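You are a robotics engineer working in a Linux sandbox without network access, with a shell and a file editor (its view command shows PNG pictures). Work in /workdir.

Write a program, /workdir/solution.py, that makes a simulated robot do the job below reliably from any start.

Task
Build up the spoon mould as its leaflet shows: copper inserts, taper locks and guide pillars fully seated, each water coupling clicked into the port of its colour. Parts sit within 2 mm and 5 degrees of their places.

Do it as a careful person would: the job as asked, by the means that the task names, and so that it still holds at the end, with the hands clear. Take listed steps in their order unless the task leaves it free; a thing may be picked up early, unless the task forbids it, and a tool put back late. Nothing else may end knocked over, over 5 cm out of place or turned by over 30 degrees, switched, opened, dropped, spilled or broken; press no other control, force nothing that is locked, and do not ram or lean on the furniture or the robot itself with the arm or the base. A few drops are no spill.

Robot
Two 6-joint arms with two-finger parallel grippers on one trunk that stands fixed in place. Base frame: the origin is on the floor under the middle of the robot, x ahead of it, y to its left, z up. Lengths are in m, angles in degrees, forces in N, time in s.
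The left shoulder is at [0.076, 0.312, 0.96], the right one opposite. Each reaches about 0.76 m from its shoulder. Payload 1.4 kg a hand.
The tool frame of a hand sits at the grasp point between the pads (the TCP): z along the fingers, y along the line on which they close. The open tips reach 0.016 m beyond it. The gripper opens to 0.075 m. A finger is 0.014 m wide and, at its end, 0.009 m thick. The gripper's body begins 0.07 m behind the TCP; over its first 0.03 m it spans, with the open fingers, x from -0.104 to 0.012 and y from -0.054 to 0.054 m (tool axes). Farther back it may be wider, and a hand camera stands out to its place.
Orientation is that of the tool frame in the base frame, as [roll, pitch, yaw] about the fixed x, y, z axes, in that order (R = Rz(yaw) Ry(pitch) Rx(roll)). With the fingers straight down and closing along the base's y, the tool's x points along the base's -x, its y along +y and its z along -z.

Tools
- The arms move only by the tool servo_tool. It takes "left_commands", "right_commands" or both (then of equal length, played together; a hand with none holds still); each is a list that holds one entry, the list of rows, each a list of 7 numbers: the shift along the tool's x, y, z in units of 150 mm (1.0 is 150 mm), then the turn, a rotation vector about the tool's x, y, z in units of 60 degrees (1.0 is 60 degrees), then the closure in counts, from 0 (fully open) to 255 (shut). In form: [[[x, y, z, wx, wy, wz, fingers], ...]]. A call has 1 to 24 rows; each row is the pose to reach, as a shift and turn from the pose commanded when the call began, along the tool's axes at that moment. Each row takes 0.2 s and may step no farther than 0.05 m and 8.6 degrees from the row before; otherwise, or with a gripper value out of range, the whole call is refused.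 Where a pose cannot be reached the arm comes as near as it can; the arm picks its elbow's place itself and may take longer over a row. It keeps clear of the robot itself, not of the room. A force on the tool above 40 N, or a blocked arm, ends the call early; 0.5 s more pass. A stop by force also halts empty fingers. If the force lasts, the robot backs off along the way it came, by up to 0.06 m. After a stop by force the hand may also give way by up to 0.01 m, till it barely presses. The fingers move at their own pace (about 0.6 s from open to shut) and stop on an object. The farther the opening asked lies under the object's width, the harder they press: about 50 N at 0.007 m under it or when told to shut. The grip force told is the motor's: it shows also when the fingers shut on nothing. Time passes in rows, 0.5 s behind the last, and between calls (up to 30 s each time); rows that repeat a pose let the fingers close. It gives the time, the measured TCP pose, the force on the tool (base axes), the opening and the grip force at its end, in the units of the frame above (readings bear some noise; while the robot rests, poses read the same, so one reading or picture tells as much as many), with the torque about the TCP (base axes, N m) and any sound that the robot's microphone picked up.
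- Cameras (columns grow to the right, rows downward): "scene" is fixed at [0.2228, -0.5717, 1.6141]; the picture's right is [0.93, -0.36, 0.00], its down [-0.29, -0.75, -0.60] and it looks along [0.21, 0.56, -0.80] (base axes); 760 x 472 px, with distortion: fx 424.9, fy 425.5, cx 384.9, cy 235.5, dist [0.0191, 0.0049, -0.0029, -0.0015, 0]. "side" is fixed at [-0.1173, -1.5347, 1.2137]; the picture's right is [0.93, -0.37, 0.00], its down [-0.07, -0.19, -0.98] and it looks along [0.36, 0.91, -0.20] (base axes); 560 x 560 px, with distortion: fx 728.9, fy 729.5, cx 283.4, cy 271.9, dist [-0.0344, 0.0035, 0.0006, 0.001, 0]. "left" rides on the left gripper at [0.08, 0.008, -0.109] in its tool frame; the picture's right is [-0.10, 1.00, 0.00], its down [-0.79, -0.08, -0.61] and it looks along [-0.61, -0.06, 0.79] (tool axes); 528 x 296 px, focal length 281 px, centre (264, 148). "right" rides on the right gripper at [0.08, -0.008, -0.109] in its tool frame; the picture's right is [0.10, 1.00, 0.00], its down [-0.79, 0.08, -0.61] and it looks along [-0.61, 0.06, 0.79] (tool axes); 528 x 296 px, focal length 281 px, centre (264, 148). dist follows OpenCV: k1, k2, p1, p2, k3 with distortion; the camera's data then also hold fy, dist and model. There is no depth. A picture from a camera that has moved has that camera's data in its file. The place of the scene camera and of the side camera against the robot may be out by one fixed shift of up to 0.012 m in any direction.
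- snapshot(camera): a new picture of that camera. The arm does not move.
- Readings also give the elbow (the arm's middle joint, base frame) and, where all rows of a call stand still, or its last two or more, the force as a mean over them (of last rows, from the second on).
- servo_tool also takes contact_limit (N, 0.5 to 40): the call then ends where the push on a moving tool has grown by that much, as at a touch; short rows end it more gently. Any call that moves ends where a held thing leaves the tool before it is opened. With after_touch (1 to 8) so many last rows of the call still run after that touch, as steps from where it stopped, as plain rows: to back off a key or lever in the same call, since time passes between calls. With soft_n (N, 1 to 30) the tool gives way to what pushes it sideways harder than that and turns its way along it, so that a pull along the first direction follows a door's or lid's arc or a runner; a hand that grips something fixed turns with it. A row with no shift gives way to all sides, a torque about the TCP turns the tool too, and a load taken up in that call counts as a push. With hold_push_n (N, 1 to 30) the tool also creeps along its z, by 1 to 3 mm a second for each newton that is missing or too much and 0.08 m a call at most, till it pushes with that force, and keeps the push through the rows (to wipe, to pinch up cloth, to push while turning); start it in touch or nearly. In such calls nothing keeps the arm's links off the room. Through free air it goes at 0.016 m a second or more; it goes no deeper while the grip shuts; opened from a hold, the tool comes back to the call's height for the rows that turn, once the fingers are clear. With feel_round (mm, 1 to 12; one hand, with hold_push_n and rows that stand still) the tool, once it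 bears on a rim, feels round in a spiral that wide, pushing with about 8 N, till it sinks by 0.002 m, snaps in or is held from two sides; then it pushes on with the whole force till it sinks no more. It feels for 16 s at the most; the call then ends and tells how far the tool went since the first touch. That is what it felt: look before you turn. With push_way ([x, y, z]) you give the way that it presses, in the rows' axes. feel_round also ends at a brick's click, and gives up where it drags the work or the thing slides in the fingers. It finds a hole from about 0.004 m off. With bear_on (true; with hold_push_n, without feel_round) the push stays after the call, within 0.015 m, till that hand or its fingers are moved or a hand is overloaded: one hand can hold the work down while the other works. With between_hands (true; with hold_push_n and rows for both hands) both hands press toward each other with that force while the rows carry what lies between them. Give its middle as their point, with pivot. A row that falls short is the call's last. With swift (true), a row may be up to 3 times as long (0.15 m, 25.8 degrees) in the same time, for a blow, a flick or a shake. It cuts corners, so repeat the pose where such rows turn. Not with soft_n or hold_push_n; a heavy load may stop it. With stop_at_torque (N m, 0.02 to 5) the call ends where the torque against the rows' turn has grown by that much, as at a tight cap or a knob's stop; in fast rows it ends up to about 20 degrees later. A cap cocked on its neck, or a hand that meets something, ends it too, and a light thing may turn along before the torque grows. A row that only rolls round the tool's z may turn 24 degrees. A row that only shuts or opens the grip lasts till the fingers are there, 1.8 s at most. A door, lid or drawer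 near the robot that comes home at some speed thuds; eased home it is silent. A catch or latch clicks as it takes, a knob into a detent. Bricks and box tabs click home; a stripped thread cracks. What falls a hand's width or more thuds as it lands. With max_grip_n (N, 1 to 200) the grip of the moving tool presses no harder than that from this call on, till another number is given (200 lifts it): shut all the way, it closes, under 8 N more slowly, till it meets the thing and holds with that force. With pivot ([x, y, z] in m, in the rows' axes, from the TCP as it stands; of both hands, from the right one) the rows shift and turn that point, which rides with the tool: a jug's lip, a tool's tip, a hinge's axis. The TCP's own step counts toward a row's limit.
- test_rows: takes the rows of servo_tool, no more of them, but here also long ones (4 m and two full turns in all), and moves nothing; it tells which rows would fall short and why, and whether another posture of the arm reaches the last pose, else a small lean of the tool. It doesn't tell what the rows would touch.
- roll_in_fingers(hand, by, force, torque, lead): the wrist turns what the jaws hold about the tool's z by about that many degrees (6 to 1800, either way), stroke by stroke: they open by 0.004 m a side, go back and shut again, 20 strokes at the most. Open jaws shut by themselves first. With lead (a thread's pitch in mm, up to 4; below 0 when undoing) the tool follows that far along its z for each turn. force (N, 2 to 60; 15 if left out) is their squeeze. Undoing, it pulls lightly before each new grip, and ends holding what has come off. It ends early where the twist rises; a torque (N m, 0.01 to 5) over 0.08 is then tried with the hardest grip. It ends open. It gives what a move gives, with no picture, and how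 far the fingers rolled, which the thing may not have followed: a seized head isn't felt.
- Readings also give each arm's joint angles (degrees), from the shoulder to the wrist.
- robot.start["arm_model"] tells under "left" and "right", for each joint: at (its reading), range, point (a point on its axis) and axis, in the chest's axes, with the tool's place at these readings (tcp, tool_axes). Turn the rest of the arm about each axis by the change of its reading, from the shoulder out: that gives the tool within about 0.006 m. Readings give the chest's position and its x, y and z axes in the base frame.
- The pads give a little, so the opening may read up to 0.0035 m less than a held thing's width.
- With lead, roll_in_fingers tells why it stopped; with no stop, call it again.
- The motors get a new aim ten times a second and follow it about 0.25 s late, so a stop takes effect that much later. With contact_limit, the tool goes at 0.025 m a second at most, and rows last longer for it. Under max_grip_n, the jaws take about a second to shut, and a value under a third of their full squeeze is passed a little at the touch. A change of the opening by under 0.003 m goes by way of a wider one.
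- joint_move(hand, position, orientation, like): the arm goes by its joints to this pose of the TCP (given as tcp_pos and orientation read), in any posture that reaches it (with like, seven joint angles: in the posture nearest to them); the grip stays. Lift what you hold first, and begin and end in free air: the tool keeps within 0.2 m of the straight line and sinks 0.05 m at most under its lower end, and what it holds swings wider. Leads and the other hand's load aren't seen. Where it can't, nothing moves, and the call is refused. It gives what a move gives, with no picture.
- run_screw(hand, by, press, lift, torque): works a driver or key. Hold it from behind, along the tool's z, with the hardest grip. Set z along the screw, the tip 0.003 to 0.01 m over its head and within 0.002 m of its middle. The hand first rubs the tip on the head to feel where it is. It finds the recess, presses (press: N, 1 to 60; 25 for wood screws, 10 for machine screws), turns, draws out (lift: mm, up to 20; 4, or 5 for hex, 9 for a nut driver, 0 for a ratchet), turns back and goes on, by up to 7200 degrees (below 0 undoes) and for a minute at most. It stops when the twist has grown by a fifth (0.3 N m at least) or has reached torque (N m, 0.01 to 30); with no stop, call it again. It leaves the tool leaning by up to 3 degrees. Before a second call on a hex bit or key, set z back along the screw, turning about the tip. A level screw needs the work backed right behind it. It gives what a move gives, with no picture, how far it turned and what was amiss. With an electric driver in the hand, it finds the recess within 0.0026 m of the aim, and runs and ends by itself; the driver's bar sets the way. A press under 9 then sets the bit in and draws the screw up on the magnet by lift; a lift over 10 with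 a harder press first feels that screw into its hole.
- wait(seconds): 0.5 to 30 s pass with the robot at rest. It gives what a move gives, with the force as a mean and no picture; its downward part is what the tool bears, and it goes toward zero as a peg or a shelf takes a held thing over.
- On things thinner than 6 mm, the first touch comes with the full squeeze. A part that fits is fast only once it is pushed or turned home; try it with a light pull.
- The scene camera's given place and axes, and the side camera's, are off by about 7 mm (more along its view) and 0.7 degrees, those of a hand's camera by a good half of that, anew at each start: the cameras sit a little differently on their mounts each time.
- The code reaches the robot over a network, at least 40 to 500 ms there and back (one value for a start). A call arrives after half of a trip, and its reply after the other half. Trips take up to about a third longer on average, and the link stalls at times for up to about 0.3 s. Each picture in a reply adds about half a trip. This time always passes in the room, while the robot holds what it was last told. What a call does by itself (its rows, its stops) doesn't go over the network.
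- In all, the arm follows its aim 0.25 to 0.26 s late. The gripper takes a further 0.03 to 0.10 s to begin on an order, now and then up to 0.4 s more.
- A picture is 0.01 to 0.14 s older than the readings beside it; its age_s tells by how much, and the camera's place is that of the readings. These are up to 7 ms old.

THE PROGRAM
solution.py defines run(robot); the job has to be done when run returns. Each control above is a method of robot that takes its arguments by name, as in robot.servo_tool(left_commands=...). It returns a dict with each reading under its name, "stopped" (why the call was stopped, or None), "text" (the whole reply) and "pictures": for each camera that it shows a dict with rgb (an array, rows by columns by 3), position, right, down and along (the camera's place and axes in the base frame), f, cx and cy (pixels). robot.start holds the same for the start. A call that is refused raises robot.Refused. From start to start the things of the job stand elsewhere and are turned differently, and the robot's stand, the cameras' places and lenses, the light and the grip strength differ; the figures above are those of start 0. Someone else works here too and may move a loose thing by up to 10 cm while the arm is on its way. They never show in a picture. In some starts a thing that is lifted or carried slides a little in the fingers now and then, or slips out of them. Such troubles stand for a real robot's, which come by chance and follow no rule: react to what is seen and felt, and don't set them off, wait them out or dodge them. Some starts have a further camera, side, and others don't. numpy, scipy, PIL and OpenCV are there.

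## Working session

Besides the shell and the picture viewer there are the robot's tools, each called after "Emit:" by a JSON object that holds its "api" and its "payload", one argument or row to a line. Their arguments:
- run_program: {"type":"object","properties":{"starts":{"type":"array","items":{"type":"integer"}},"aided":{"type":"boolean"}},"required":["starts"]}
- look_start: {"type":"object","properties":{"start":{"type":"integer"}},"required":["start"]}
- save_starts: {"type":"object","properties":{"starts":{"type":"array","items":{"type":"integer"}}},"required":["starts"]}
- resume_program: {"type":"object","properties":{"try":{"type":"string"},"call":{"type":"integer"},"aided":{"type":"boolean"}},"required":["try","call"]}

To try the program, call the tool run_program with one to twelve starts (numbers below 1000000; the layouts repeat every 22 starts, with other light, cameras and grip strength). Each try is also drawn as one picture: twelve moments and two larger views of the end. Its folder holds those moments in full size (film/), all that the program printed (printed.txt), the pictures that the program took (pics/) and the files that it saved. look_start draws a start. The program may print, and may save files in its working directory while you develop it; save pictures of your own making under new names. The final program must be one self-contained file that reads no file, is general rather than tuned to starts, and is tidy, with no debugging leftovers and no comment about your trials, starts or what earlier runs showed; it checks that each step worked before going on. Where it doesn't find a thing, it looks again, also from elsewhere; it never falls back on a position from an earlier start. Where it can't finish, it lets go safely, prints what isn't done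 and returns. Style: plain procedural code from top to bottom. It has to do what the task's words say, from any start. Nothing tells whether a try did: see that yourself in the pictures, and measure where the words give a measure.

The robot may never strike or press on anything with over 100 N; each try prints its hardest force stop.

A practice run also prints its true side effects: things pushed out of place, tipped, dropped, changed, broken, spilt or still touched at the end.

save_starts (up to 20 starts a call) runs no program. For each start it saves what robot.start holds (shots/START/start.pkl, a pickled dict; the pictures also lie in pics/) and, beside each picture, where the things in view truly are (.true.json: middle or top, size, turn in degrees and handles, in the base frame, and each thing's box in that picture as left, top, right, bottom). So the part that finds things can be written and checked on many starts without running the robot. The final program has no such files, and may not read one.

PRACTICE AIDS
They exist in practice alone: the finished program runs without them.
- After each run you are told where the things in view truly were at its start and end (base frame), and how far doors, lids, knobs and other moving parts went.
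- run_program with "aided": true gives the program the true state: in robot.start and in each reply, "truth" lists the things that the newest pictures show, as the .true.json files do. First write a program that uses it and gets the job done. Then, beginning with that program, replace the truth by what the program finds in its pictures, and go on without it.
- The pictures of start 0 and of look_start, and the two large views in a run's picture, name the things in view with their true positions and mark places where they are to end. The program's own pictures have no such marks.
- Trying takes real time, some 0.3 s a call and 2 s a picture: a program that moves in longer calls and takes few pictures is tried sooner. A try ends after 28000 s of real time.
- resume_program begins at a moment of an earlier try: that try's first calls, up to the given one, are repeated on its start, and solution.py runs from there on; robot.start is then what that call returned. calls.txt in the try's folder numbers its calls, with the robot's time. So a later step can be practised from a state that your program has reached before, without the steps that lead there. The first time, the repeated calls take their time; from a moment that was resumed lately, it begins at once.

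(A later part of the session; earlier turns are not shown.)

```bash
cd /workdir; cat src/4_mould.py src/5_parts.py src/6_room.py
```

```text
# ---------------------------------------------------------------- the mould and the calibration

# Solid blocks of the mould and the two racks beside it: low and high corner, mm.
PLATE = ((-90, -122, -40), (90, 122, 0))
RUNNER = ((-48.2, -12.9, 0), (48.2, 12.9, 10.9))
MANIFOLD = ((-44.4, 127.6, -40), (44.4, 168, -5.9))
BED = ((-90, -146, -40), (90, 171, -26.2))
RACKS = [((-100, -248.6, -40), (100, -200, -13.6)), ((-3.2, 214.1, -40), (93.4, 255, -20))]
# The next work place: its rig, its leaflet and its hoses.
NEIGHBOURS = [((15, -800, -40), (130, -338, 35)), ((150, -800, -40), (360, -410, 230)), ((-195, -800, -40), (-40, -415, -24))]
TABLE_LOW, TABLE_HIGH = np.array([-235, -420]), np.array([300, 315])
COUPLINGS = ('red', 'blue')
SEAT_DEPTH = {'insert': 0.013, 'lock': 0.012, 'red': 0.014, 'blue': 0.014, 'pillar': 0.026, 'thick': 0.026}


def new_places():
    """Where the parts go, in the order of the leaflet; mouth is the middle of the opening (mm)."""
    rows = [('insert', (x, y, 0)) for x in (31, -31) for y in (47, -47)]
    rows += [('lock', (72, 0, 0)), ('lock', (-72, 0, 0)), ('red', (24, 147.8, -5.9)), ('blue', (-24, 147.8, -5.9))]
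    rows += [('pillar', (66, 102, 0)), ('pillar', (66, -102, 0)), ('pillar', (-66, 102, 0)), ('thick', (-66, -102, 0))]
    return [Record(kind=kind, mouth=np.array(mouth, float), part=None, misses=0) for kind, mouth in rows]


def mouth_pose(place):
    """A part's pose just as it enters its place."""
    return frame(rot_z(math.copysign(90, place.mouth[1])), place.mouth * MM)


def seat_pose(place):
    return shifted(mouth_pose(place), -UP * SEAT_DEPTH[place.kind])


def rim(edges, chamfer, eye):
    """The dark edge of a chamfered opening: the chamfer's foot where its face shows, else its top."""
    inward = np.cross(UP, edges[:, 3:6])
    shows = ((eye - edges[:, :3]) * (inward + UP)).sum(1) > 0
    edges[:, :3] -= chamfer * np.where(shows[:, None], UP, inward)
    return edges


def mould_outline(eye):
    """The edges of the mould, its racks and the parts that are home, as far as they show from the eye."""
    edges = [oblong(*PLATE, 0, 9), oblong(*RUNNER, RUNNER[1][2], 8), oblong(*MANIFOLD, MANIFOLD[1][2], 8, -1),
             oblong(*BED, BED[1][2], 12)] + [oblong(low, high, high[2], 12, -1) for low, high in RACKS]
    blocks = [RUNNER, MANIFOLD, (PLATE[0], (90, 122, -3))] + RACKS
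    for place in S.places:
        x, y, _ = place.mouth
        if place.kind == 'insert':
            sides = oblong((x - 19.2, y - 31.2), (x + 19.2, y + 31.2), 0, 6.5, 1)
            sides = sides[(sides[:, :2] - [x, y]) @ [-1, 1] * np.sign(y) < 40]
            edges.append(sides if place.part else rim(sides, 1.5, eye))
        elif place.kind in COUPLINGS:
            edges.append(ring(place.mouth, 15.1, 18, 1))
        elif not place.part:
            edges.append(rim(ring(place.mouth, 7.9 if place.kind == 'pillar' else 9.9, 16, 1), 1.3, eye))
        if place.part:
            R, foot = seat_pose(place)[:3, :3], seat_pose(place)[:3, 3] / MM
            own = place.part.shape.outline((eye - foot) @ R)[::2]
            own = own[own[:, 2] > SEAT_DEPTH[place.kind] / MM - 0.1]
            edges.append(np.c_[own[:, :3] @ R.T + foot, own[:, 3:6] @ R.T, own[:, 6]])
            core = [1, 1, 1] if place.kind == 'insert' else [0.7, 0.7, 1]
            blocks += [np.sort(np.multiply(box, core) @ R.T, 0) + foot for box in place.part.shape.boxes]
    edges = np.vstack(edges)
    return edges[~hidden_by([(np.add(low, 0.3), np.add(high, -0.3)) for low, high in blocks], edges[:, :3], eye)]


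def find_mould(view):
    """The mould's pose in the base frame from a fixed camera's picture, or None."""
    cell, half = 0.003, 54
    x, y = np.meshgrid(np.arange(0.1, 1.0, cell), np.arange(-0.6, 0.6, cell))
    above = sample(view.image, project(view, np.dstack([x, y, np.full_like(x, PLATE_HEIGHT)])))
    field = edge_field(above, 0.3, 0.6)
    edges = mould_outline(np.array([0, 0, 1000.0]))
    edges = edges[np.abs(edges[:, 2]) < 3]
    found = []
    for yaw in range(-90, 90, 3):
        cells = np.round(edges[:, :3] @ rot_z(yaw).T * MM / cell).astype(int) + half
        way = edges[:, 3:6] @ rot_z(yaw).T
        pattern = np.zeros((2 * half + 1, 2 * half + 1, 2), np.float32)
        pattern[cells[:, 1], cells[:, 0]] = np.c_[way[:, 1] ** 2 - way[:, 0] ** 2, -2 * way[:, 0] * way[:, 1]]
        _, score, _, (i, j) = cv2.minMaxLoc(cv2.matchTemplate(field, pattern, cv2.TM_CCORR))
        for flip in (0, 180):
            pose = frame(rot_z(yaw + flip), [x[0, i + half], y[j + half, 0], PLATE_HEIGHT])
            found.append((score / len(edges) + 0.3 * np.clip(port_contrast(view, pose), -0.3, 0.3), pose))
    pose = max(found, key=lambda pair: pair[0])[1]
    best = fit([view], mould_outline, pose, pose, [0.7, 0.7, 3, 0.01, 0.01, 0.005], (3, 2, 2, 1.5))
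    S.log.append(('mould', best.share, port_contrast(view, best.pose))) #DEV
    return best.pose if best.share > 0.45 and port_contrast(view, best.pose) > 0.1 else None


def port_contrast(view, pose):
    """How much redder the red port's ring is than the blue one's."""
    colours = [sample(view.image, project(view, apply(pose, ring(place.mouth, 11, 16)[:, :3] * MM))).mean(0)
               for place in S.places if place.kind in COUPLINGS]
    red, blue = [(c[0] - c[2]) / (c.mean() + 1) for c in colours]
    return red - blue


def finger_outline(eye):
    return np.vstack([line((FINGER[a] + [0, 37.5, 0]) * [1, m, 1], (FINGER[b] + [0, 37.5, 0]) * [1, m, 1], count, sign * m)
                      for m in (1, -1) for a, b, count, sign in FINGER_EDGES])


def measure_mount(arm, views):
    """Where the camera sits on the hand, from pictures of the open fingers. False if they are not found."""
    bare = [Record(**{**vars(view), 'pose': arm.mount, 'free': np.ones_like(view.free)}) for view in views]
    axes = frame(arm.mount[:3, :3])
    moves = move_grid(axes, 0, 0, 0, span(0.010, MM), span(0.010, MM), span(0.018, 3 * MM))
    found = search(bare, finger_outline, np.eye(4), moves, axes, [0.3, 0.3, 0.3, 0.005, 0.005, 0.008], 2)
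    S.log.append(('mount', arm.name, found.share)) #DEV
    if found.share > 0.6:
        arm.mount = inverse(found.pose) @ arm.mount
    return found.share > 0.6


def sight_mould(view, doubts):
    """Correct a hand view's pose by the mould in it, searching ever wider (degrees). Returns the fit, or None."""
    for doubt in doubts:
        moves = move_grid(view.pose, span(doubt, 0.5), span(doubt, 0.5), span(0.7 * doubt, 2), 0, 0, 0)
        spread = np.repeat([1, 0.005], 3) * (0.6 if doubt < 4 else 3)
        found = search([view], mould_outline, np.eye(4), moves, view.pose, spread, min(8, len(moves)))
        found = fit([view], mould_outline, found.pose, view.pose, spread) if doubt else found
        S.log.append(('sight', view.arm.name, doubt, found.share, found.count, untwist(inverse(view.pose) @ found.pose @ view.pose))) #DEV
        if found.share > 0.7 and found.count > (35 if doubt < 4 else 100):
            view.pose = inverse(found.pose) @ view.pose
            return found
    return None


def calibrate(arm):
    """Fit where an arm stands, its joint offsets and the set of its hand to its sightings of the mould."""
    usual = np.r_[0, math.radians(-0.93), np.zeros(13), -0.0018, 0, -0.0021]
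    spread = np.r_[np.radians([0.5, 0.6, 1.5]), 0.012, 0.012, 0.003, [1.8] * 6, np.radians([0.2] * 3), [0.001] * 3]
    shoulder = frame(p=[0.06, 0.3 * arm.side, 0.96])

    def misfit(scaled):
        x = usual + scaled * spread
        arm.base = twist(np.r_[0, 0, x[2:6]]) @ S.base @ shoulder @ frame(turn([x[0], x[1], 0])) @ inverse(shoulder)
        arm.offset, arm.wrist = x[6:12], twist(x[12:])
        errors = []
        for sight in arm.sights:
            gap = inverse(sight.pose) @ unfixed_pose(arm, sight.q) @ arm.mount
            error = sight.weight @ np.r_[cv2.Rodrigues(gap[:3, :3])[0].ravel(), gap[:3, 3]]
            errors.append(error / (1 + (error @ error) / 30) ** 0.25)
        return np.concatenate(errors + [scaled])

    arm.calibration = least_squares(misfit, arm.calibration, method='lm', max_nfev=200, xtol=1e-4, ftol=1e-4).x
    misfit(arm.calibration)


# ---------------------------------------------------------------- the parts

def turned_outline(profile, sign):
    """Outline of a turned part with this profile of (height, radius), mm. The outside is to the right of the way."""
    heights, radii = np.array(profile, float).T
    slopes = np.arctan2(np.diff(radii), np.diff(heights) + 1e-9)
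    bulges = np.diff(np.r_[math.pi / 2, slopes, -math.pi / 2]) < -0.3
    rims = np.vstack([ring((0, 0, z), r, max(14, round(3 * r))) for z, r in zip(heights[bulges], radii[bulges])])
    depths = np.linspace(-1, 1, 49)[:, None] ** 3 * 40 + np.linspace(-1, 1, 49)[:, None] * 20

    def outline(eye):
        edges, out = [rims], [rims[:, :3] * [1, 1, 0]]
        for (z0, r0), (z1, r1) in zip(profile, profile[1:]):
            cosine = (r0 + (r1 - r0) / max(z1 - z0, 1e-6) * (eye[2] - z0)) / max(length(eye[:2]), 1e-6)
            if z1 - z0 > 2.9 and abs(cosine) < 1:
                for way in (1, -1):
                    spoke = rot_z(bearing(eye) + way * math.degrees(math.acos(cosine)))[:, 0]
                    edges.append(line(spoke * r0 + UP * z0, spoke * r1 + UP * z1, max(3, round((z1 - z0) / 2.5)), 0))
                    out.append(np.tile(spoke, (len(edges[-1]), 1)))
        edges, out = np.vstack(edges), np.vstack(out)
        sight = (edges[:, :3] - eye) / length(edges[:, :3] - eye)[:, None]
        rays = edges[:, None, :3] + sight[:, None] * depths
        inside = length(rays[..., :2]) < np.interp(rays[..., 2], heights + 1e-6 * np.arange(len(heights)), radii, 0, 0) - 0.3
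        edges[:, 3:6] *= np.sign((np.cross(sight, edges[:, 3:6]) * out).sum(1) + 1e-9)[:, None]
        edges[:, 6] = sign
        return edges[~inside.any(1)]

    return outline


def turned_shape(profile, bodies, weight, sign=0):
    """bodies are the plain cylinders that stand for it when keeping clear: bottom, top and radius."""
    points = np.vstack([ring((0, 0, z), r, 10)[:, :3] for a, b, r in bodies for z in np.linspace(a, b, 2 + int(b - a) // 10)])
    return Record(outline=turned_outline(profile, sign), points=points * MM, weight=weight, height=profile[-1][0] * MM,
                  bodies=bodies, boxes=[((-r, -r, a), (r, r, b)) for a, b, r in bodies])


def pillar_shape(r, weight):
    profile = [(0, r - 1.5), (1.5, r), (26, r), (26, r + 3), (30, r + 3), (30, r), (68, r), (74.5, r - 1.3), (76, r - 2.8)]
    return turned_shape(profile, [(0, 26, r), (26, 30, r + 3), (30, 76, r)], weight)


def coupling_shape():
    profile = [(0, 3.6), (1.5, 4.8), (14, 4.8), (14, 8.8), (15, 9.4), (31, 9.4), (32, 8.7), (32, 4.7), (37, 4.7), (38, 3.9),
               (41, 3.9), (42, 4.4), (45.2, 4.4), (46, 3.8)]
    return turned_shape(profile, [(0, 14, 5), (14, 32, 10), (32, 46, 4.5)], 0.4)


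# An insert seen from above, with its bowl towards +x (mm).
INSERT = np.array([(-31, -19), (31, -19), (31, 8.5), (20.5, 19), (-31, 19)], float)
INSERT_HEIGHT = 24
BOWL = np.array([(-27, 4.2), (-11.5, 6.8), (-5, 11), (5, 12.7), (15, 11), (22, 6.5), (25, 0)])
BOWL_EDGES = loop(np.vstack([BOWL, BOWL[-2::-1] * [1, -1]]), INSERT_HEIGHT, 4)


def insert_outline(eye):
    ways = np.roll(INSERT, -1, 0) - INSERT
    facing = ((eye[:2] - INSERT) * ways[:, ::-1] * [1, -1]).sum(1) > 0
    edges = [BOWL_EDGES] if eye[2] > INSERT_HEIGHT + 0.3 * length(eye) else []
    for i, (a, b) in enumerate(zip(INSERT, np.roll(INSERT, -1, 0))):
        for z, seen in ((INSERT_HEIGHT, eye[2] > INSERT_HEIGHT), (0.8, eye[2] < 0)):
            if seen or facing[i]:
                edges.append(line([*a, z], [*b, z], round(math.dist(a, b) / 3.5)))
        if facing[i] != facing[i - 1]:
            edges.append(line([*a, 0], [*a, INSERT_HEIGHT], 8))
    return np.vstack(edges)


def insert_shape():
    box = ((-31, -19, 0), (31, 19, INSERT_HEIGHT))
    points = np.vstack([loop(INSERT, z, 9)[:, :3] for z in (0, 12, 24)] + [np.c_[INSERT, np.full(5, z)] for z in (0, 24)])
    return Record(outline=insert_outline, points=points * MM, weight=4.0, height=INSERT_HEIGHT * MM, boxes=[box])


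SHAPES = {'insert': insert_shape(), 'red': coupling_shape(), 'blue': coupling_shape(),
          'lock': turned_shape([(0, 8.5), (1.3, 9.8), (12, 9.8), (12, 12.9), (22.5, 12.9), (22.5, 10), (33.5, 7.7), (34.5, 7)],
                               [(0, 12, 10), (12, 22, 13.5), (22, 35, 10.5)], 1.0, 1),
          'pillar': pillar_shape(8, 1.2), 'thick': pillar_shape(10, 1.8)}


# ---------------------------------------------------------------- keeping clear

# The robot's beam and the feet of its arms, with a berth (base frame, mm).
TRUNK = [((-100, -460, 600), (195, 460, 850)), ((-30, 220, 850), (150, 380, 1040)), ((-30, -380, 850), (150, -220, 1040))]
# The leaflet's face in a frame of its own, whose z runs up the sheet from the middle of its lower edge.
LEAFLET, LEAFLET_LEAN = ((0, -210, 0), (60, 210, 297)), 27


def filled(low, high, spacing):
    """Points all over the faces of a box."""
    axes = [np.linspace(a, b, max(2, math.ceil((b - a) / spacing) + 1)) for a, b in zip(low, high)]
    points = np.stack(np.meshgrid(*axes), -1).reshape(-1, 3)
    return points[((points == low) | (points == high)).any(1)]


def finger_points():
    """Points on the wedge of one finger (mm)."""
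    points = []
    for z in (16, 11, 6, 0, -6, -13, -21, -30, -42, -55, -70):
        far, thick = max(-7 - 1.1 * (16 - z), -100), np.interp(z, [-47, -11, 16], [23, 9.5, 8])
        points += [(x, y, z) for x in np.linspace(7, far, min(3 + (16 - z) // 9, 8)) for y in (0, thick)]
    return np.array(points)


FINGER_POINTS = finger_points()
# The gripper's body, its neck, its motor, the camera's stalk and the camera.
BODY_POINTS = np.vstack([filled((-104, -55, -100), (12, 55, -65), 18), filled((-76, -32, -138), (-12, 32, -119), 22),
                         filled((-76, -95, -205), (-12, 95, -138), 28), filled((14, -10, -126), (80, 10, -114), 20),
                         filled((-20, -11, -17), (20, 11, -1), 14) @ rot_y(-38).T[[1, 0, 2]] + [80, 0, -109]])


def fingers_at(width):
    finger = FINGER_POINTS * MM + [0, width / 2, 0]
    return np.vstack([finger, finger * [1, -1, 1]])


def hand_points(width):
    return np.vstack([fingers_at(width), BODY_POINTS * MM])


def block(pose, low, high, round_=False):
    """An obstacle: a box in a frame of its own (mm), or the upright cylinder inside that box."""
    middle = apply(pose, np.add(low, high) / 2 * MM)
    return Record(inward=inverse(frame(pose[:3, :3], middle)), middle=middle, half=np.subtract(high, low) / 2 * MM, round=round_)


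def arm_blocks(arm):
    """An arm as obstacles, with the berth that the robot itself insists on."""
    M, (elbow, wrist, _) = tool_pose(arm), links(arm.side, arm.q)
    along = rot_z(bearing(wrist - elbow)) @ rot_y(-math.degrees(math.asin((wrist - elbow)[2] / FOREARM)))
    return [block(M, (-130, -100, -260), (40, 100, -45)), block(M, (-70, -70, -45), (30, 70, 40)),
            block(M, (40, -45, -150), (125, 45, -75)), block(arm.base @ frame(along, elbow), (-60, -65, -75), (310, 65, 65))]


def part_blocks(part):
    return [block(part.pose, *box, part.kind != 'insert') for box in part.shape.boxes]


def fixtures():
    things = [block(np.eye(4), *box) for box in [PLATE, RUNNER, MANIFOLD, BED] + RACKS + NEIGHBOURS]
    return things + [block(S.base, *box) for box in TRUNK] + ([] if S.leaflet is None else [block(S.leaflet, *LEAFLET)])


def bodies(*without):
    return [body for part in S.parts if part.pose is not None and all(part is not one for one in without)
            for body in part_blocks(part)]


def scenery(without=None):
    return fixtures() + bodies(without)


def obstacles(arm, without=None):
    """All that an arm has to keep clear of."""
    return scenery(without) + arm_blocks(other_arm(arm))


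def hidden(things, points, eye):
    """Which points lie behind any of these things, seen from the eye."""
    middle, behind = points.mean(0), np.zeros(len(points), bool)
    size, way = length(points - middle).max(), eye - middle
    for thing in things:
        nearest = middle + way * np.clip((thing.middle - middle) @ way / (way @ way), 0, 1)
        if length(thing.middle - nearest) < length(thing.half) + size:
            behind |= hidden_by([(MM - thing.half, thing.half - MM)], apply(thing.inward, points), apply(thing.inward, eye))
    return behind


def distances(thing, points):
    out = np.abs(apply(thing.inward, points)) - thing.half
    if thing.round:
        out = np.stack([length(out[..., :2] + thing.half[:2]) - thing.half[0], out[..., 2]], -1)
    return length(np.maximum(out, 0)) + np.minimum(out.max(-1), 0)


def clearance(points, things, enough=0.03, floor=TABLE):
    """Smallest distance from the points to the table or a thing, up to what is enough."""
    least = min(enough, points[:, 2].min() - floor)
    low, high = points.min(0), points.max(0)
    for thing in things:
        if length(np.clip(thing.middle, low, high) - thing.middle) < length(thing.half) + least:
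            least = min(least, distances(thing, points).min())
    return least


def carried_points(arm):
    points = hand_points(arm.width)
    return points if arm.held is None else np.vstack([points, apply(arm.held.in_hand, arm.held.shape.points)])


def upright_path(arm, q, rise):
    """Joint angles on the way up from these, drawing in where the elbow would else get too straight; or None."""
    M, path = tool_pose(arm, q), []
    inward = rot_z(bearing(shoulder_of(arm) - M[:3, 3]))[:, 0]
    for height in np.linspace(0, rise, 1 + math.ceil(rise / 0.025))[1:]:
        choices = (reach_near(arm, shifted(M, UP * height + inward * draw)) for draw in np.arange(0, 0.07, 0.003))
        path.append(next((one for one in choices if one is not None and one[2] > min(EASY_ELBOW, q[2] + 100 * height)), None))
    return None if any(one is None for one in path) else path


def route(arm, goal):
    """Up, across and down to the goal's joint angles, no higher than the things on the way demand."""
    here, there, points, things = tool_pose(arm), tool_pose(arm, goal), carried_points(arm), obstacles(arm, arm.held)
    ends = [clearance(apply(M, points), things) for M in (here, there)]
    best, best_room = joint_line(arm.q, goal), -1.0
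    floor = TABLE + 0.062 * (length((there - here)[:2, 3]) > 0.06)
    for height in np.arange(min(here[2, 3], there[2, 3]), 0.26, 0.02):
        up, down = (upright_path(arm, q, max(0.0, height - M[2, 3])) for q, M in ((arm.q, here), (goal, there)))
        if up is None or down is None:
            continue
        start, end = ([arm.q] + up)[-1], ([goal] + down)[-1]
        room = min(clearance(apply(tool_pose(arm, q), points), things, floor=floor) for q in [start] + joint_line(start, end, 2.5))
        if room > best_room:
            best, best_room = up + joint_line(start, end) + ([goal] + down)[-2::-1], room
        if room > 0.022 or (room > 0.8 * min(ends) > 0.004 and np.abs(end - start).max() < 6):
            break
    return best


def travel(arm, M):
    """Take a hand to a pose, with the other arm out of the way unless it holds a part.

    Rows count from the robot's own aim, which may creep; the closing joint move pins it down again.
    """
    if other_arm(arm).held is None:
        park(other_arm(arm))
    arm.fix = frame(p=-UP * SAG * (arm.held.shape.weight if arm.held else 0))
    follow(arm, route(arm, reach(arm, M)))
    joint_move(arm, arm.aim)


def rest_joints(arm):
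    return backward(arm.side, frame(hand_axes(0, 0), [0.25, 0.42 * arm.side, 1.0]))


def parked(arm):
    return np.abs(arm.q - rest_joints(arm)).max() < 6


def park(arm):
    if not parked(arm):
        follow(arm, route(arm, rest_joints(arm)))


def viewpoint(arm, target, distance, steepness, swing=0.0, heading=None, across=(0, 0, 0)):
    """A pose of the hand from which its camera sees the target clear of the fingers, or None.

    It looks down by about `steepness`, along `heading` or else turned by `swing` from straight out,
    and squarely to the direction `across`.
    """
    heading = bearing(target - shoulder_of(arm)) + swing if heading is None else heading
    grid = np.meshgrid(heading + span(90, 15), np.arange(-40, 66, 5), span(90, 30), span(0.45, 0.45), (0.85, 1, 1.15, 1.3, 1.5, 1.8))
    headings, tilts, rolls, asides, scales = (x.ravel() for x in grid)
    hands = np.tile(np.eye(4), (len(tilts), 1, 1))
    hands[:, :3, :3] = Rotation.from_euler('ZYZ', np.c_[headings, 180 - tilts, rolls], degrees=True).as_matrix()
    rays = np.einsum('nij,nj->ni', (hands @ arm.mount)[:, :3, :3], np.c_[asides, -0.22 + 0 * asides, 1 + 0 * asides])
    rays /= length(rays)[:, None]
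    eyes = target - rays * distance * scales[:, None]
    hands[:, :3, 3] = eyes - (hands @ arm.mount)[:, :3, 3]
    slopes, turns = np.degrees(np.arcsin(-rays[:, 2])), np.degrees(np.arctan2(*(rays @ rot_z(heading))[:, 1::-1].T))
    cost = np.abs(turns) * math.cos(math.radians(steepness)) / 14 + np.abs(slopes - steepness) / 10 + np.abs(scales - 1) / 0.2
    cost += np.abs(rolls) / 45 + np.abs(asides) / 0.35 + 25 * np.abs(rays @ across)
    cost += 5 * hidden_by([PLATE, MANIFOLD] + RACKS, eyes / MM, target / MM)
    q, spare = true_joints(arm, hands)
    possible = np.flatnonzero((spare.min(1) > 5) & (q[:, 2] > EASY_ELBOW) & (slopes > 10))
    points, things = carried_points(arm), obstacles(arm, arm.held)
    for M in hands[possible[np.argsort(cost[possible])[:400]]]:
        if clearance(apply(M, points), things, 0.05) > S.caution:
            return M
    return None
```

```bash
cd /workdir; cat src/7_find.py src/9_zdev.py ld.py; cat runs/033_start182/*.txt | grep -i -A25 "truly\|true" | head -80; ls runs/033_start182
```

```text
# ---------------------------------------------------------------- finding things on the table

UNSEEN, OTHER, GREEN, STEEL, COPPER, DARK, RED, BLUE = range(8)
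SURE = 0.62
# For each kind: its colour, and points inside it (mm) that show in that colour from all sides.
COLOURS = {'insert': (COPPER, [(x, y, 13) for x in (-21, 0, 19) for y in (-10, 10)]),
           'lock': (DARK, [(0, 0, 7), (0, 0, 17), (0, 0, 26)]),
           'red': (RED, [(0, 0, 20), (0, 0, 24)]), 'blue': (BLUE, [(0, 0, 20), (0, 0, 24)]),
           'pillar': (STEEL, [(0, 0, 28), (0, 0, 66), (0, 0, 72)]), 'thick': (STEEL, [(0, 0, 28), (0, 0, 66), (0, 0, 72)])}
LYING_LEANS = {'lock': (90,), 'red': (62, 90, 118), 'blue': (62, 90, 118), 'pillar': (94,), 'thick': (94,)}


def tints(view):
    """Redness, blueness and brightness of each pixel, as logarithms."""
    c = np.log(cv2.GaussianBlur(view.rgb.astype(np.float32), (0, 0), 0.7) + 6)
    return np.dstack([c[..., 0] - c[..., 1], c[..., 2] - c[..., 1], c[..., 1]])


def table_grid(step, height=0.0):
    x, y = np.meshgrid(*(np.arange(a * MM, b * MM, step) for a, b in zip(TABLE_LOW, TABLE_HIGH)), indexing='ij')
    return np.c_[x.ravel(), y.ravel(), np.full(x.size, TABLE + height)]


def in_sight(view, points, things):
    seen = (sample(view.free, project(view, points)) > 0) & (apply(inverse(view.pose), points)[:, 2] > 0.04)
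    if seen.any():
        seen[seen] = ~hidden(things, points[seen], view.pose[:3, 3])
    return seen


def table_colour(views):
    """The table's tints in these views of one camera."""
    points, things = table_grid(0.01), scenery()
    points = points[points[:, 0] < 0.1]
    return np.median(np.vstack([sample(tints(view), project(view, points[in_sight(view, points, things)])) for view in views]), 0)


def label(view):
    """Sort a view's pixels by their colour against the table's."""
    red, blue, light = np.moveaxis(tints(view) - view.arm.table, 2, 0)
    view.labels = np.select([red > 0.75, (red < -0.2) & (blue - red > 0.55), (light < -1.05) & (np.abs(red) < 0.4) & (blue < 0.45),
                             (red > 0.24) & (blue < 0.04), (np.abs(red) > 0.3) | (np.abs(blue) > 0.3), red + blue > 0.09],
                            [RED, BLUE, DARK, COPPER, OTHER, STEEL], GREEN).astype(np.uint8)


def colours_at(views, points, things):
    """The colour that each view shows at each point."""
    found = np.zeros((len(views), len(points)), int)
    for row, view in zip(found, views):
        seen = in_sight(view, points, things)
        columns, rows = project(view, points[seen]).round().astype(int).T
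        row[seen] = view.labels[rows, columns]
    return found


def find_leaflet(views):
    """The leaflet's pose, from where the green of the table ends at its edges."""
    rims = [((0, y, 0), (0, 0, 5)) for y in range(-200, 201, 25)]
    rims += [((0, 210 * way, z), (0, -5 * way, 0)) for way in (1, -1) for z in range(8, 70, 12)]
    places, inward = np.array(rims).transpose(1, 0, 2) * MM
    things = [block(np.eye(4), *box) for box in [PLATE] + RACKS + NEIGHBOURS]
    middle = np.array([0.0, 0.15, 0.0])
    for limits, steps in (((9, 0.056, 0.16), (3, 0.008, 0.01)), ((2, 0.006, 0.015), (1, 0.002, 0.003))):
        grid = middle + np.stack(np.meshgrid(*map(span, limits, steps)), -1).reshape(-1, 3)
        poses = np.array([frame(rot_z(yaw) @ rot_y(LEAFLET_LEAN), (x, y, TABLE)) for yaw, x, y in grid])
        inner, outer = (colours_at(views, apply_each(poses, places + way * inward).reshape(-1, 3), things) for way in (1, -1))
        score = ((inner == STEEL) & (outer == GREEN)).reshape(len(views), len(grid), -1).sum((0, 2))
        middle = grid[score.argmax()]
    S.log.append(('leaflet', middle, score.max())) #DEV
    return poses[score.argmax()]


def heart(kind):
    """The point of a part that shows its colour most surely."""
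    return {'insert': 13, 'lock': 17, 'red': 22, 'blue': 22}.get(kind, 70) * MM * UP


def rests(kind, fallen):
    """The poses in which a part can rest with its heart above the origin."""
    if kind == 'insert':
        turns = [np.eye(3), rot_x(90), rot_x(-90), rot_x(180), rot_y(90), rot_y(-90)] if fallen else [np.eye(3)]
    else:
        turns = [rot_y(tilt) for tilt in LYING_LEANS[kind]] if fallen else [np.eye(3)]
    poses = []
    for R in turns:
        middle, low = R @ heart(kind), (SHAPES[kind].points @ R.T)[:, 2].min()
        yaws = range(0, 360 if fallen else 180, 15) if fallen or kind == 'insert' else [0]
        poses += [frame(rot_z(yaw)) @ frame(R, -np.r_[middle[:2], low]) for yaw in yaws]
    return poses


def open_outline(shape, pose, things):
    """A part's outline without the edges that other things hide when it is near this pose."""
    def outline(eye):
        edges = shape.outline(eye)
        return edges[~hidden(things, apply(pose, edges[:, :3] * MM), apply(pose, eye * MM))]
    return outline


def colour_share(views, kind, poses, things):
    """For each pose of a part, how well the views agree with its colour."""
    colour, probes = COLOURS[kind]
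    points = apply_each(poses, np.array(probes) * MM)
    found = colours_at(views, points.reshape(-1, 3), things).reshape(len(views), len(poses), -1)
    return ((found == colour).sum((0, 2)) / ((found != UNSEEN).sum((0, 2)) + 0.5 * len(probes)))


def nearest_views(views, point, things, count):
    seeing = [view for view in views if in_sight(view, point[None], things)[0]]
    return sorted(seeing, key=lambda view: length(view.pose[:3, 3] - point))[:count]


def floor_under(points):
    """Height of what a part would rest on at these places."""
    heights = np.full(len(points), TABLE)
    pockets = [(place.mouth - (19, 31, 0), place.mouth + (19, 31, 11 if place.part else -13)) for place in S.places[:4]]
    for low, high in [BED, PLATE, MANIFOLD, RUNNER] + RACKS + pockets:
        heights[((points[:, :2] > np.array(low[:2]) * MM) & (points[:, :2] < np.array(high[:2]) * MM)).all(1)] = high[2] * MM
    return heights


def open_cells(step):
    """Places where a loose part may be."""
    cells = table_grid(step)
    sheet = apply(inverse(S.leaflet), cells)
    cells[:, 2] = floor_under(cells)
    return cells[(sheet[:, 0] < 0) | (np.abs(sheet[:, 1]) > 0.212)]


def guesses(views, kind, fallen, things, cells):
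    """Likely poses of a part of this kind over these cells, the best first."""
    shape, postures, colour = SHAPES[kind], rests(kind, fallen), COLOURS[kind][0]
    rises = np.array([apply(pose, heart(kind))[2] for pose in postures])
    found = colours_at(views, cells + UP * rises.mean(), things)
    cells = cells[(found == colour).sum(0) / ((found != UNSEEN).sum(0) + 0.5) > 0.4]
    tiles, best = np.floor(cells / [0.04, 0.04, 0.005]), []
    for tile in np.unique(tiles, axis=0):
        spots = cells[(tiles == tile).all(1)]
        near = nearest_views(views, spots.mean(0) + UP * rises.mean(), things, 6)
        poses = np.array([[shifted(posture, spot) for spot in spots] for posture in postures])
        shares = colour_share(views, kind, poses.reshape(-1, 4, 4), things).reshape(poses.shape[:2])
        for row, share in zip(poses, shares):
            good = share > max(0.35, 0.7 * shares.max())
            if near and good.any():
                middle = row[good][good.sum() // 2]
                outline = open_outline(shape, middle, things)
                support, count = sum(np.array(edge_scores(view, outline, middle, row[good] @ inverse(middle))) for view in near)
                score = support / (count + 30)
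                best.append((score.max(), row[good][score.argmax()]))
    return sorted(best, key=lambda pair: -pair[0])


def fit_part(views, kind, pose, things, loose=False):
    """Fit a resting part to the views; loose if it may lean on something."""
    middle = apply(pose, heart(kind))
    near = nearest_views(views, middle, things, 8)
    if not near:
        return Record(kind=kind, pose=pose, share=0.0, count=0, merit=0.0, colour=0.0, views=0)
    tip, rise = (8, 0.003) if loose else (0.1, 0.0005)
    found = fit(near, open_outline(SHAPES[kind], pose, things), pose, frame(p=middle), [tip, tip, 8, 0.004, 0.004, rise], (4, 3, 2, 2))
    found.kind, found.shape, found.views = kind, SHAPES[kind], len(near)
    found.colour = colour_share(views, kind, found.pose[None], things)[0]
    found.merit = found.share * found.count / (found.count + 20) * min(1, found.colour / 0.5)
    return found


def variants(kind, pose):
    """Other readings of the same edges: the other way round, or the other size of pillar."""
    centre = frame(p=UP * {'red': 0.023, 'blue': 0.023}.get(kind, SHAPES[kind].height / 2))
    turns = [rot_z(180), rot_x(180), rot_y(180)] if kind == 'insert' else [rot_x(180)]
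    poses = [pose] + [pose @ centre @ frame(R) @ inverse(centre) for R in turns]
    poses = [other for other in poses if lean(pose) > 20 or lean(other) < 20]
    return [(name, other) for name in (('pillar', 'thick') if kind == 'pillar' else (kind,)) for other in poses]


def find_parts(views, kind, fallen, count, cells):
    """Up to so many parts of a kind that no known part accounts for, the surest first."""
    things, found = scenery(), []
    candidates = [pose for score, pose in guesses(views, kind, fallen, things, cells) if score > 0.04]
    for _ in range(count + 10):
        bodies = [body for one in S.parts + found if one.pose is not None for body in part_blocks(one)]
        candidates = [pose for pose in candidates if clearance(apply(pose, SHAPES[kind].points), bodies, floor=-1) > -0.003]
        if not candidates or sum(one.merit > SURE for one in found) >= count:
            break
        close = [length(apply(pose, heart(kind)) - apply(candidates[0], heart(kind))) < 0.012 for pose in candidates]
        rivals = [pose for pose, near in zip(candidates, close) if near][:4]
        candidates = [pose for pose, near in zip(candidates, close) if not near]
        rough = max((fit_part(views, kind, pose, things, fallen) for pose in rivals), key=lambda one: one.merit)
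        if rough.merit > 0.3:
            fits = [fit_part(views, name, pose, things, fallen) for name, pose in variants(kind, rough.pose)]
            fits.sort(key=lambda one: -one.merit)
            fits[0].fits = fits #DEV
            found += fits[:1] if fits[0].merit > 0.4 else []
    return sorted(found, key=lambda one: -one.merit)




import pickle,glob,json,sys,time,os,traceback
np.set_printoptions(precision=1,suppress=True,linewidth=190,legacy='1.25')
T0=time.time()
import resource
def note(*a): print(*a) if a[0].startswith(' ') else print(*a,f'[t={S.clock:.0f} real={time.time()-T0:.0f} cpu={time.process_time():.0f} m={resource.getrusage(0).ru_maxrss//1024} v={len(S.views)}]')
def mark(views,part,pose):
    for v in views: v.marks=edge_pixels(v,part.shape.outline,pose)[1]
def keep(view):
    S.views.append(view)
    if len(S.views)>50:
        v=S.views[-36];v.image=v.ridges=v.labels=None
        if len(S.views)==51:
            for v in S.views[:18]: v.image=v.ridges=v.labels=None
    if time.process_time()>500 or S.clock>2200: raise TimeoutError('dev limit')
def surveyed():
    dump('S0.pkl')
    if os.path.exists('/workdir/survey_only'): raise TimeoutError('survey only')
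def dump(name='S.pkl'):
    vs=[Record(**{k:(cv2.imencode('.jpg',x,[1,97,cv2.IMWRITE_JPEG_SAMPLING_FACTOR,cv2.IMWRITE_JPEG_SAMPLING_FACTOR_444])[1] if k=='rgb' and name=='S.pkl' else cv2.imencode('.png',x)[1] if k=='free' else x) for k,x in vars(v).items() if k not in('image','ridges','labels')}) for v in S.views]
    for p in S.parts: p.shape=None
    pickle.dump({**{k:x for k,x in vars(S).items() if k not in('robot','field')},'views':vs},open(name,'wb'))
    for p in S.parts: p.shape=SHAPES[p.kind]
def revive(v):
    v.image=cv2.GaussianBlur(np.sqrt(v.rgb.astype(np.float32)*255),(0,0),.6);v.ridges=edge_field(v.image,.8,1.3)
    if getattr(getattr(v,'arm',None),'table',None) is not None: label(v)
def restore(f,live=True):
    for k,x in pickle.load(open(f,'rb')).items(): setattr(S,k,x)
    for p in S.parts: p.shape=SHAPES[p.kind];p.searches=getattr(p,'searches',0)
    for v in S.views:
        if v.rgb.ndim<3: v.rgb=cv2.imdecode(v.rgb,1)
        if v.free.ndim<2 or v.free.shape[1]==1: v.free=cv2.imdecode(v.free,0)
    for v in S.views if live else []: revive(v)
KIND={'cavity insert':'insert','guide pillar':'pillar','thick guide pillar':'thick','taper lock':'lock','blue water coupling':'blue','red water coupling':'red'}
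def true_mould():
    M=inverse(S.base)
    if abs(bearing(M[:3,0]))>20: return frame(rot_z(-45),[.443,-.159,.78])
    return frame(None,[round((M[0,3]-.025)/.05)*.05+.025,round(M[1,3]/.05)*.05,.78])
def true_parts(n):
    th={};B=inverse(true_mould())
    for f in glob.glob(f'/workdir/shots/{n%22}/pics/*.true.json'):
        for t in json.load(open(f))['things']:
            if t['name'] in KIND: th[tuple(t['centre'])]=t
    return [Record(kind=KIND[t['name']],shape=SHAPES[KIND[t['name']]],seated=False,in_hand=None,takes=0,last_spot=None,fallen=bool(t['tilt']),tilt=t['tilt'],pose=B@frame(rot_z(t['yaw']),np.array(t['centre'])-[0,0,t['size'][2]/2])) for k,t in sorted(th.items())]
def said(reply):
    S.clock=reply['time_s']
    extra=[l for l in reply['text'].split('\n') if l and not l.startswith(('time_s','left_','right_','chest')) and 'joints allow' not in l and 'stops so far' not in l[:20] or 'stopped in' in l]
    if extra: print('   SAID',reply['time_s'],' | '.join(extra)[:300])
_run=run;_fill=fill
def fill(place):
    if place is S.places[0]: dump('S1.pkl')
    _fill(place)
def run(robot):
    import contextlib
    with open('log.txt','w',buffering=1) as f,contextlib.redirect_stdout(f):
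        try:
            if os.path.exists('/workdir/exp.py'): S.robot=robot;exec(open('/workdir/exp.py').read(),globals())
            else: _run(robot)
        except TimeoutError as e: print(e)
        except Exception: traceback.print_exc(file=f)
        finally: note('END');dump()
    L=open('log.txt').read().split('\n');print('\n'.join([l[:150] for l in L if l.startswith('Trying')][:4]+[l[:200] for l in L[-3:]]))
from core import *
import core
import pickle,glob,json,sys,time
np.set_printoptions(precision=2,suppress=True,linewidth=190)
def load(d):
    if isinstance(d,int): d=sorted(glob.glob(f'runs/0*_start{d}/S.pkl'))[0][:-6]
    elif '/' not in d: d=sorted(glob.glob('runs/'+d.replace(':','_start')+('' if ':' in d else '*')))[0]
    core.restore(d+'/S.pkl');return S
def pic(v,sc=1,marks=(),dim=True,crop=None):
    im=v.rgb.copy()
    if dim: im[v.free==0]=im[v.free==0]*[.6,.4,.6]
    if crop is not None:
        c,w,h=crop;o=np.round(np.array(c)-np.array([w,h])/2/sc)
        im=cv2.warpAffine(im,np.array([[sc,0,-o[0]*sc+sc/2-.5],[0,sc,-o[1]*sc+sc/2-.5]]),(w,h),flags=cv2.INTER_CUBIC)
    else: im=cv2.resize(im,None,fx=sc,fy=sc,interpolation=cv2.INTER_CUBIC);o=0
    for U,col in marks:
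        for u in U:
            if np.abs(u).max()<3000: cv2.circle(im,tuple(np.round(((u-o+.5)*sc-.5)*16).astype(int).tolist()),12,col,-1,cv2.LINE_AA,4)
    return np.ascontiguousarray((im[::-1,::-1] if getattr(v,'arm',None) else im)[:,:,::-1])
def sheet(ims,cols,out='v/a.png'):
    h=max(i.shape[0] for i in ims);w=max(i.shape[1] for i in ims);ims=[cv2.copyMakeBorder(i,0,h-i.shape[0],0,w-i.shape[1],0) for i in ims]
    while len(ims)%cols: ims.append(ims[0]*0)
    cv2.imwrite(out,np.vstack([np.hstack(ims[k:k+cols]) for k in range(0,len(ims),cols)]))
def text(im,t): cv2.putText(im,str(t),(3,14),0,.5,(0,255,255),1);return im
HAVE=[0,1,2,3,5,7,10,11,14,15,18]
def old(n):
    s=pickle.load(open(sorted(glob.glob(f'runs/0*_start{n}/S.pkl'))[0],'rb'))
    S.base=s['first_base'];S.places=new_places();S.log=[];S.arms=s['arms'];S.views=s['views'][1:];S.parts=[]
    for v in S.views: v.image=cv2.GaussianBlur(np.sqrt(v.rgb.astype(np.float32)*255),(0,0),.6);v.ridges=edge_field(v.image,.8,1.3)
    return true_parts(n)
def rd(d): return sorted(glob.glob('runs/'+d.replace(':','_start')))[0]
def resurvey(d,quiet=False):
    core.restore(rd(d)+'/S0.pkl',False)
    S.views=S.views[:15];S.log=[];S.places=new_places();S.caution=.03
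    S.parts=[Record(kind=p.kind,shape=SHAPES[p.kind],pose=None,in_hand=None,width=0.,fallen=False,seated=False,takes=0,last_spot=None,failed=[]) for p in S.places]
    S.leaflet=frame(rot_y(LEAFLET_LEAN),(0.125,-0.04,TABLE))
    for a in S.arms:
        q=a.q;a.__dict__.update(vars(new_arm(a.name,a.side)));calibrate(a);a.q=rest_joints(a);own=[];m=False
        for v in [v for v in S.views if v.arm is a]:
            revive(v);v.free[3:-3,3:-3]=1;own.append(v);m=m or measure_mount(a,own);learn_from(v,(8,) if len(a.sights)<2 else (0,8))
        for v in own:
            if not v.placed: learn_from(v,(0,3))
        a.table=table_colour(own)
        for v in own: label(v)
    S.leaflet=find_leaflet(S.views);S.field=distance_field(fixtures())
    if not quiet: print(d,' '.join(f'{l[1][0]}{l[2]}:{l[3]:.2f}' for l in S.log if l[0]=='sight'),S.log[-1][1:])
    return S.views
SURV={0:'018:110',1:'017:1',2:'017:2',3:'018:113',4:'019:114',5:'018:115',6:'019:116',7:'018:117',8:'018:118',9:'017:9',10:'018:120',11:'019:121',12:'019:122',13:'018:123',14:'018:124',15:'020:15',16:'020:16',17:'020:17',18:'020:18',19:'020:19',20:'020:20',21:'020:21'}
FALL={(7,'blue'):(104,60,-.025),(7,'pillar'):(178,94,-.030),(11,'blue'):(21,90,-.0305),(13,'blue'):(17,90,-.0305)}
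def world(n):
    core.restore(f'v/surv{n}.pkl',False);S.views=[];S.log=[];S.places=new_places();S.failures=[]
    B=S.base
    if n==11: S.base=inverse(frame(None,[.525,0,.78]))
    T=true_parts(n);S.base=B;S.parts=[]
    for place in S.places:
        p=next(p for p in T if p.kind==place.kind);T=[o for o in T if o is not p];S.parts.append(p);p.failed=[];p.width=0
        if p.tilt:
            c=apply(p.pose,[0,0,.011 if p.kind=='blue' else .01]);b=FALL[n,p.kind]
            R=rot_z(b[0])@rot_y(b[1]);p.pose=frame(R,np.r_[c[:2],b[2]]-R[:,2]*p.shape.height/2)
    for a in S.arms: a.q=rest_joints(a);a.held=None;a.fix=np.eye(4)
    S.field=distance_field(fixtures())
   loose 0.93 0.93 125 0.99 [ 0.7 -0.3 -0.3] [True]
   lined [-1.  -1.3  0.6] [ 0.2 -0.1 -0.   0.   0.1 -0.1] [-1.  1.  1. -1.  1. -1.]
   lined [-0.4 -1.4 -0.3] [ 0.2  0.2 -0.4  0.4  0.1 -0.2] [-1.  1.  1. -1.  1. -1.]
   sunk [-0.7 -0.2 -0.3] [ 0.1  0.1 -0.2  0.4  0.2 -0.2]
   at grip [-0.7 -0.2 -0.3]
   shut 0.0615
   hover [ 6.9 -1.7 23. ] True [-0.1  0.  -0.  -0.8 -0.4  0.2]
   held 0.95 106 [-0.1  0.1  0.   3.  -0.2  3. ] 0.93 106 [-0.1  0.3  0.   2.9 -0.1  3.1]
   settle [1.6, 0.7, 0.3] down [-0.5  0.3 -0.9] lean 0.3 depth 9
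   push 2 [ 0.5  0.2 -0.7] [-2.8, 2.6, 0.5]
   push 3 [0.5 0.6 0.4] [-2.5, 1.2, -1.7]
   push 7 [ 0.1  0.9 -0.2] [-0.8, 0.1, 1.5]
   held 0.85 82 [-0.   0.2  0.1  0.   0.   0.1] 0.91 47 [ 0.2  0.6  0.1  0.1  0.  -0. ]
   inside [ 0.2  0.4 -9.4] True
   in place 0.86 98 rise -0.4 lean 0.8 [0.1 0.4] [True]
MOVE insert [-134.7  234.8] -> [ 31. -47.] right 2.3 (0, (90, 45.0, 24.3), [0, 0], 0.4, 1.9) [t=194 real=333 cpu=69 m=483 v=21]
   loose 0.92 0.92 113 0.99 [ 1.5 -0.8 -0.3] [False]
   lined [-0.5  1.3  3.9] [ 0.1 -0.4 -0.   0.1 -0.  -0.1] [-1.  1.  1. -1.  1. -1.]
   lined [-0.5 -0.1 -0.8] [0.1 0.  0.1 0.  0.3 0.1] [-1.  1.  1. -1.  1. -1.]
   sunk [ 0.7 -0.3 -0.2] [ 0.   0.2 -0.3  0.3  0.3 -0.2]
   at grip [ 0.7 -0.3 -0.2]
   shut 0.0613
   hover [ 7.9 -0.7 23.5] True [ 0.  -0.3 -0.1 -1.2  0.2 -0.7]
   held 0.96 67 [-0.1  0.   0.1  1.   0.1  0.2] 0.86 70 [-0.2  7.8  0.2  1.1  0.1  4.4]
   settle [4.3, 1.0, 1.8, 0.9, 0.1] down [-0.8 -0.5 -1.7] lean 1.1 depth 5
   push 2 [ 2.  -4.2  2.8] [-1.4, -0.5, 2.6]
   push 5 [ 2.2 -3.3  3.2] [-2.4, -2.7, 5.5]
   push 9 [ 1.8 -3.6  1.4] [-2.4, -1.1, 8.4]
MOVE insert [ 37.9 -47.7] -> [ 31. -47.] right 2.7 (0, 'held', [0, 0], 0.0, 1.7) [t=243 real=380 cpu=71 m=483 v=23]
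   hover [ 3.9  2.  20.5] True [ 0.1 -0.3  0.  -2.3  0.3 -0.7]
   held 0.91 68 [-0.   0.1  0.1  0.1 -0.  -0.1] 0.87 70 [-0.1  7.7  0.1  0.1  0.1  4.4]
   held 0.89 121 [-0.1  2.   0.1 -1.7  0.5  0. ] 0.89 121 [-0.3  2.2  0.2 -1.7  0.4  0.1]
   settle [4.4, 1.1, 0.7] down [-0.2  0.1 -2.1] lean 2.3 depth 4
   push 2 [ 0.6 -1.  -2. ] [5.3, 3.5, -5.0]
   held 0.82 47 [-0.   0.1 -0.   1.6 -0.4  1.1] 0.94 29 [-0.  11.4 -0.1  3.9 -0.5  4.2]
   inside [ 0.7 -0.8 -6.6] True
   in place 0.91 97 rise 0.2 lean 0.3 [ 0.1 -0.3] [True]
MOVE insert [-225.3  103.2] -> [-31.  47.] left 1.2 (0, (-90, 25.0, 24.3), [0, 0], 0.0, 1.2) [t=273 real=414 cpu=75 m=483 v=27]
   loose 0.97 0.96 125 0.99 [-1.3 -0.   0.2] [True]
   lined [ 0.9 -0.8 -0.6] [ 0.1  0.3 -0.3 -0.   0.2  0.1] [-1.  1.  1. -1. -1.  1.]
   lined [-0.9 -0.  -0.3] [ 0.1 -0.1  0.3 -0.2  0.1 -0.1] [-1.  1.  1. -1. -1.  1.]
   sunk [-1.9  0.8 -0.6] [ 0.1 -0.2  0.5 -0.2 -0.  -0.1]
   at grip [-1.9  0.8 -0.6]
   shut 0.0616
   hover [ 5.1 -2.9 22.2] True [ 0.  -0.  -0.3 -1.6 -0.2  0.1]
   held 0.76 108 [-0.1 -0.3  0.1  1.8  0.1  3.4] 0.91 108 [ 0.  -2.3 -0.1  1.9  0.   3.9]
   held 0.91 183 [-0.  -2.1 -0.   2.1  0.1  3.5] 0.91 183 [-0.1 -2.2 -0.1  2.1  0.1  3.5]
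   settle [0.9, 1.8, 3.9, 1.8, 0.2] down [-0.9  0.6 -3.7] lean 1.9 depth 9
   push 2 [-0.7  0.2 -1.5] [-10.1, 5.7, -2.3]
   push 3 [-0.6 -0.1 -1. ] [8.4, -3.7, -1.7]
   held 0.87 84 [ 0.  -0.  -0.   0.2 -0.  -0.2] 0.85 84 [-0.   0.1 -0.   0.4  0.1 -0.6]
   inside [-0.2  0.  -8.9] True
   in place 0.91 196 rise -0.2 lean 0.7 [ 0.1 -0. ] [True, True]
MOVE insert [-150.9 -260.4] -> [-31. -47.] right 0.4 (0, (180, 35.0, 24.3), [0, 0], 0.0, 0.4) [t=344 real=513 cpu=87 m=483 v=33]
   loose 0.87 0.9 118 1.0 [ 1.1 -0.1 -0. ] [True]
   lined [-0.5 -0.6 -0.5] [0.  0.1 0.  0.1 0.3 0. ] [-1.  1.  1. -1. -1. -1.]
   sunk [-1.3 -0.9 -1.9] [-0.   0.3 -0.   0.1  0.2 -0.1]
   at grip [-1.3 -0.9 -1.9]
   shut 0.0376
   hover [ 6.7  1.3 18.7] True [ 0.  -0.2 -0.  -2.1 -0.7 -0.7]
   held 0.75 85 [-0.  -0.3  0.  -0.1  0.1  1.1] 0.75 85 [-0.2 -1.8  0.2 -0.2  0.   0. ]
   settle [1.9, 2.3, 1.3, 3.3, 0.7] down [-0.2  0.1 -1.5] lean 0.7 depth 13
   push 2 [-0.4 -1.  -5.1] [3.3, 0.4, -1.1]
   push 3 [-0.6 -0.6 -2.1] [-10.5, -3.9, -1.5]
   held 0.72 65 [-0.  -0.1  0.   0.3 -0.  -0.2] 0.7 66 [-0.2  0.4 -0.4  2.  -0.3 -2.9]
   inside [ -0.4   0.6 -13.3] True
   in place 0.82 98 rise 0.8 lean 1.4 [-0.1 -0. ] [True]
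MOVE lock [-62.6 267.9] -> [72. -0.] left 2.6 (0, (0, 50.0, 18.5), [0, 0], 0.0, 2.6) [t=394 real=580 cpu=94 m=483 v=37]
   loose 0.98 0.98 84 0.83 [ 0.1 -0.   0.3] [False]
   lined [-0.2 -1.3 -1.8] [ 0.2  0.3 -0.  -0.1 -0.1 -0.2] [-1.  1.  1. -1. -1. -1.]
   lined [ 0.7 -0.1  0.1] [-0.1 -0.1  0.2 -0.5 -0.2 -0.2] [-1.  1.  1. -1. -1. -1.]
   sunk [-0.3  0.2 -0.9] [-0.1  0.1  0.  -0.1 -0.2 -0.3]
   at grip [-0.3  0.2 -0.9]
   shut 0.0256
   hover [ 4.9 -3.7 22.4] True [0.  0.2 0.  1.1 1.5 0.5]
   held 0.9 52 [ 0.   0.  -0.  -0.4 -0.2  1.5] 0.92 53 [ 0.  -0.3 -0.  -0.6 -0.2  2. ]
   settle [3.5, 1.6, 0.4] down [ 0.5 -0.3 -0.2] lean 0.4 depth 10
   push 2 [ 0.9 -3.  -0.4] [1.7, -1.5, -1.7]
   push 3 [ 0.1 -1.9 -0.2] [-14.4, 8.4, 3.5]
   held 0.72 28 [ 0.   0.  -0.   0.5  0.1 -0.5] 0.0 0 [-0. 20. -0. -6. -0.  2.]
S.pkl
S0.pkl
S1.pkl
calls.txt
film
film.png
log.txt
pics
printed.txt
solution.py
```

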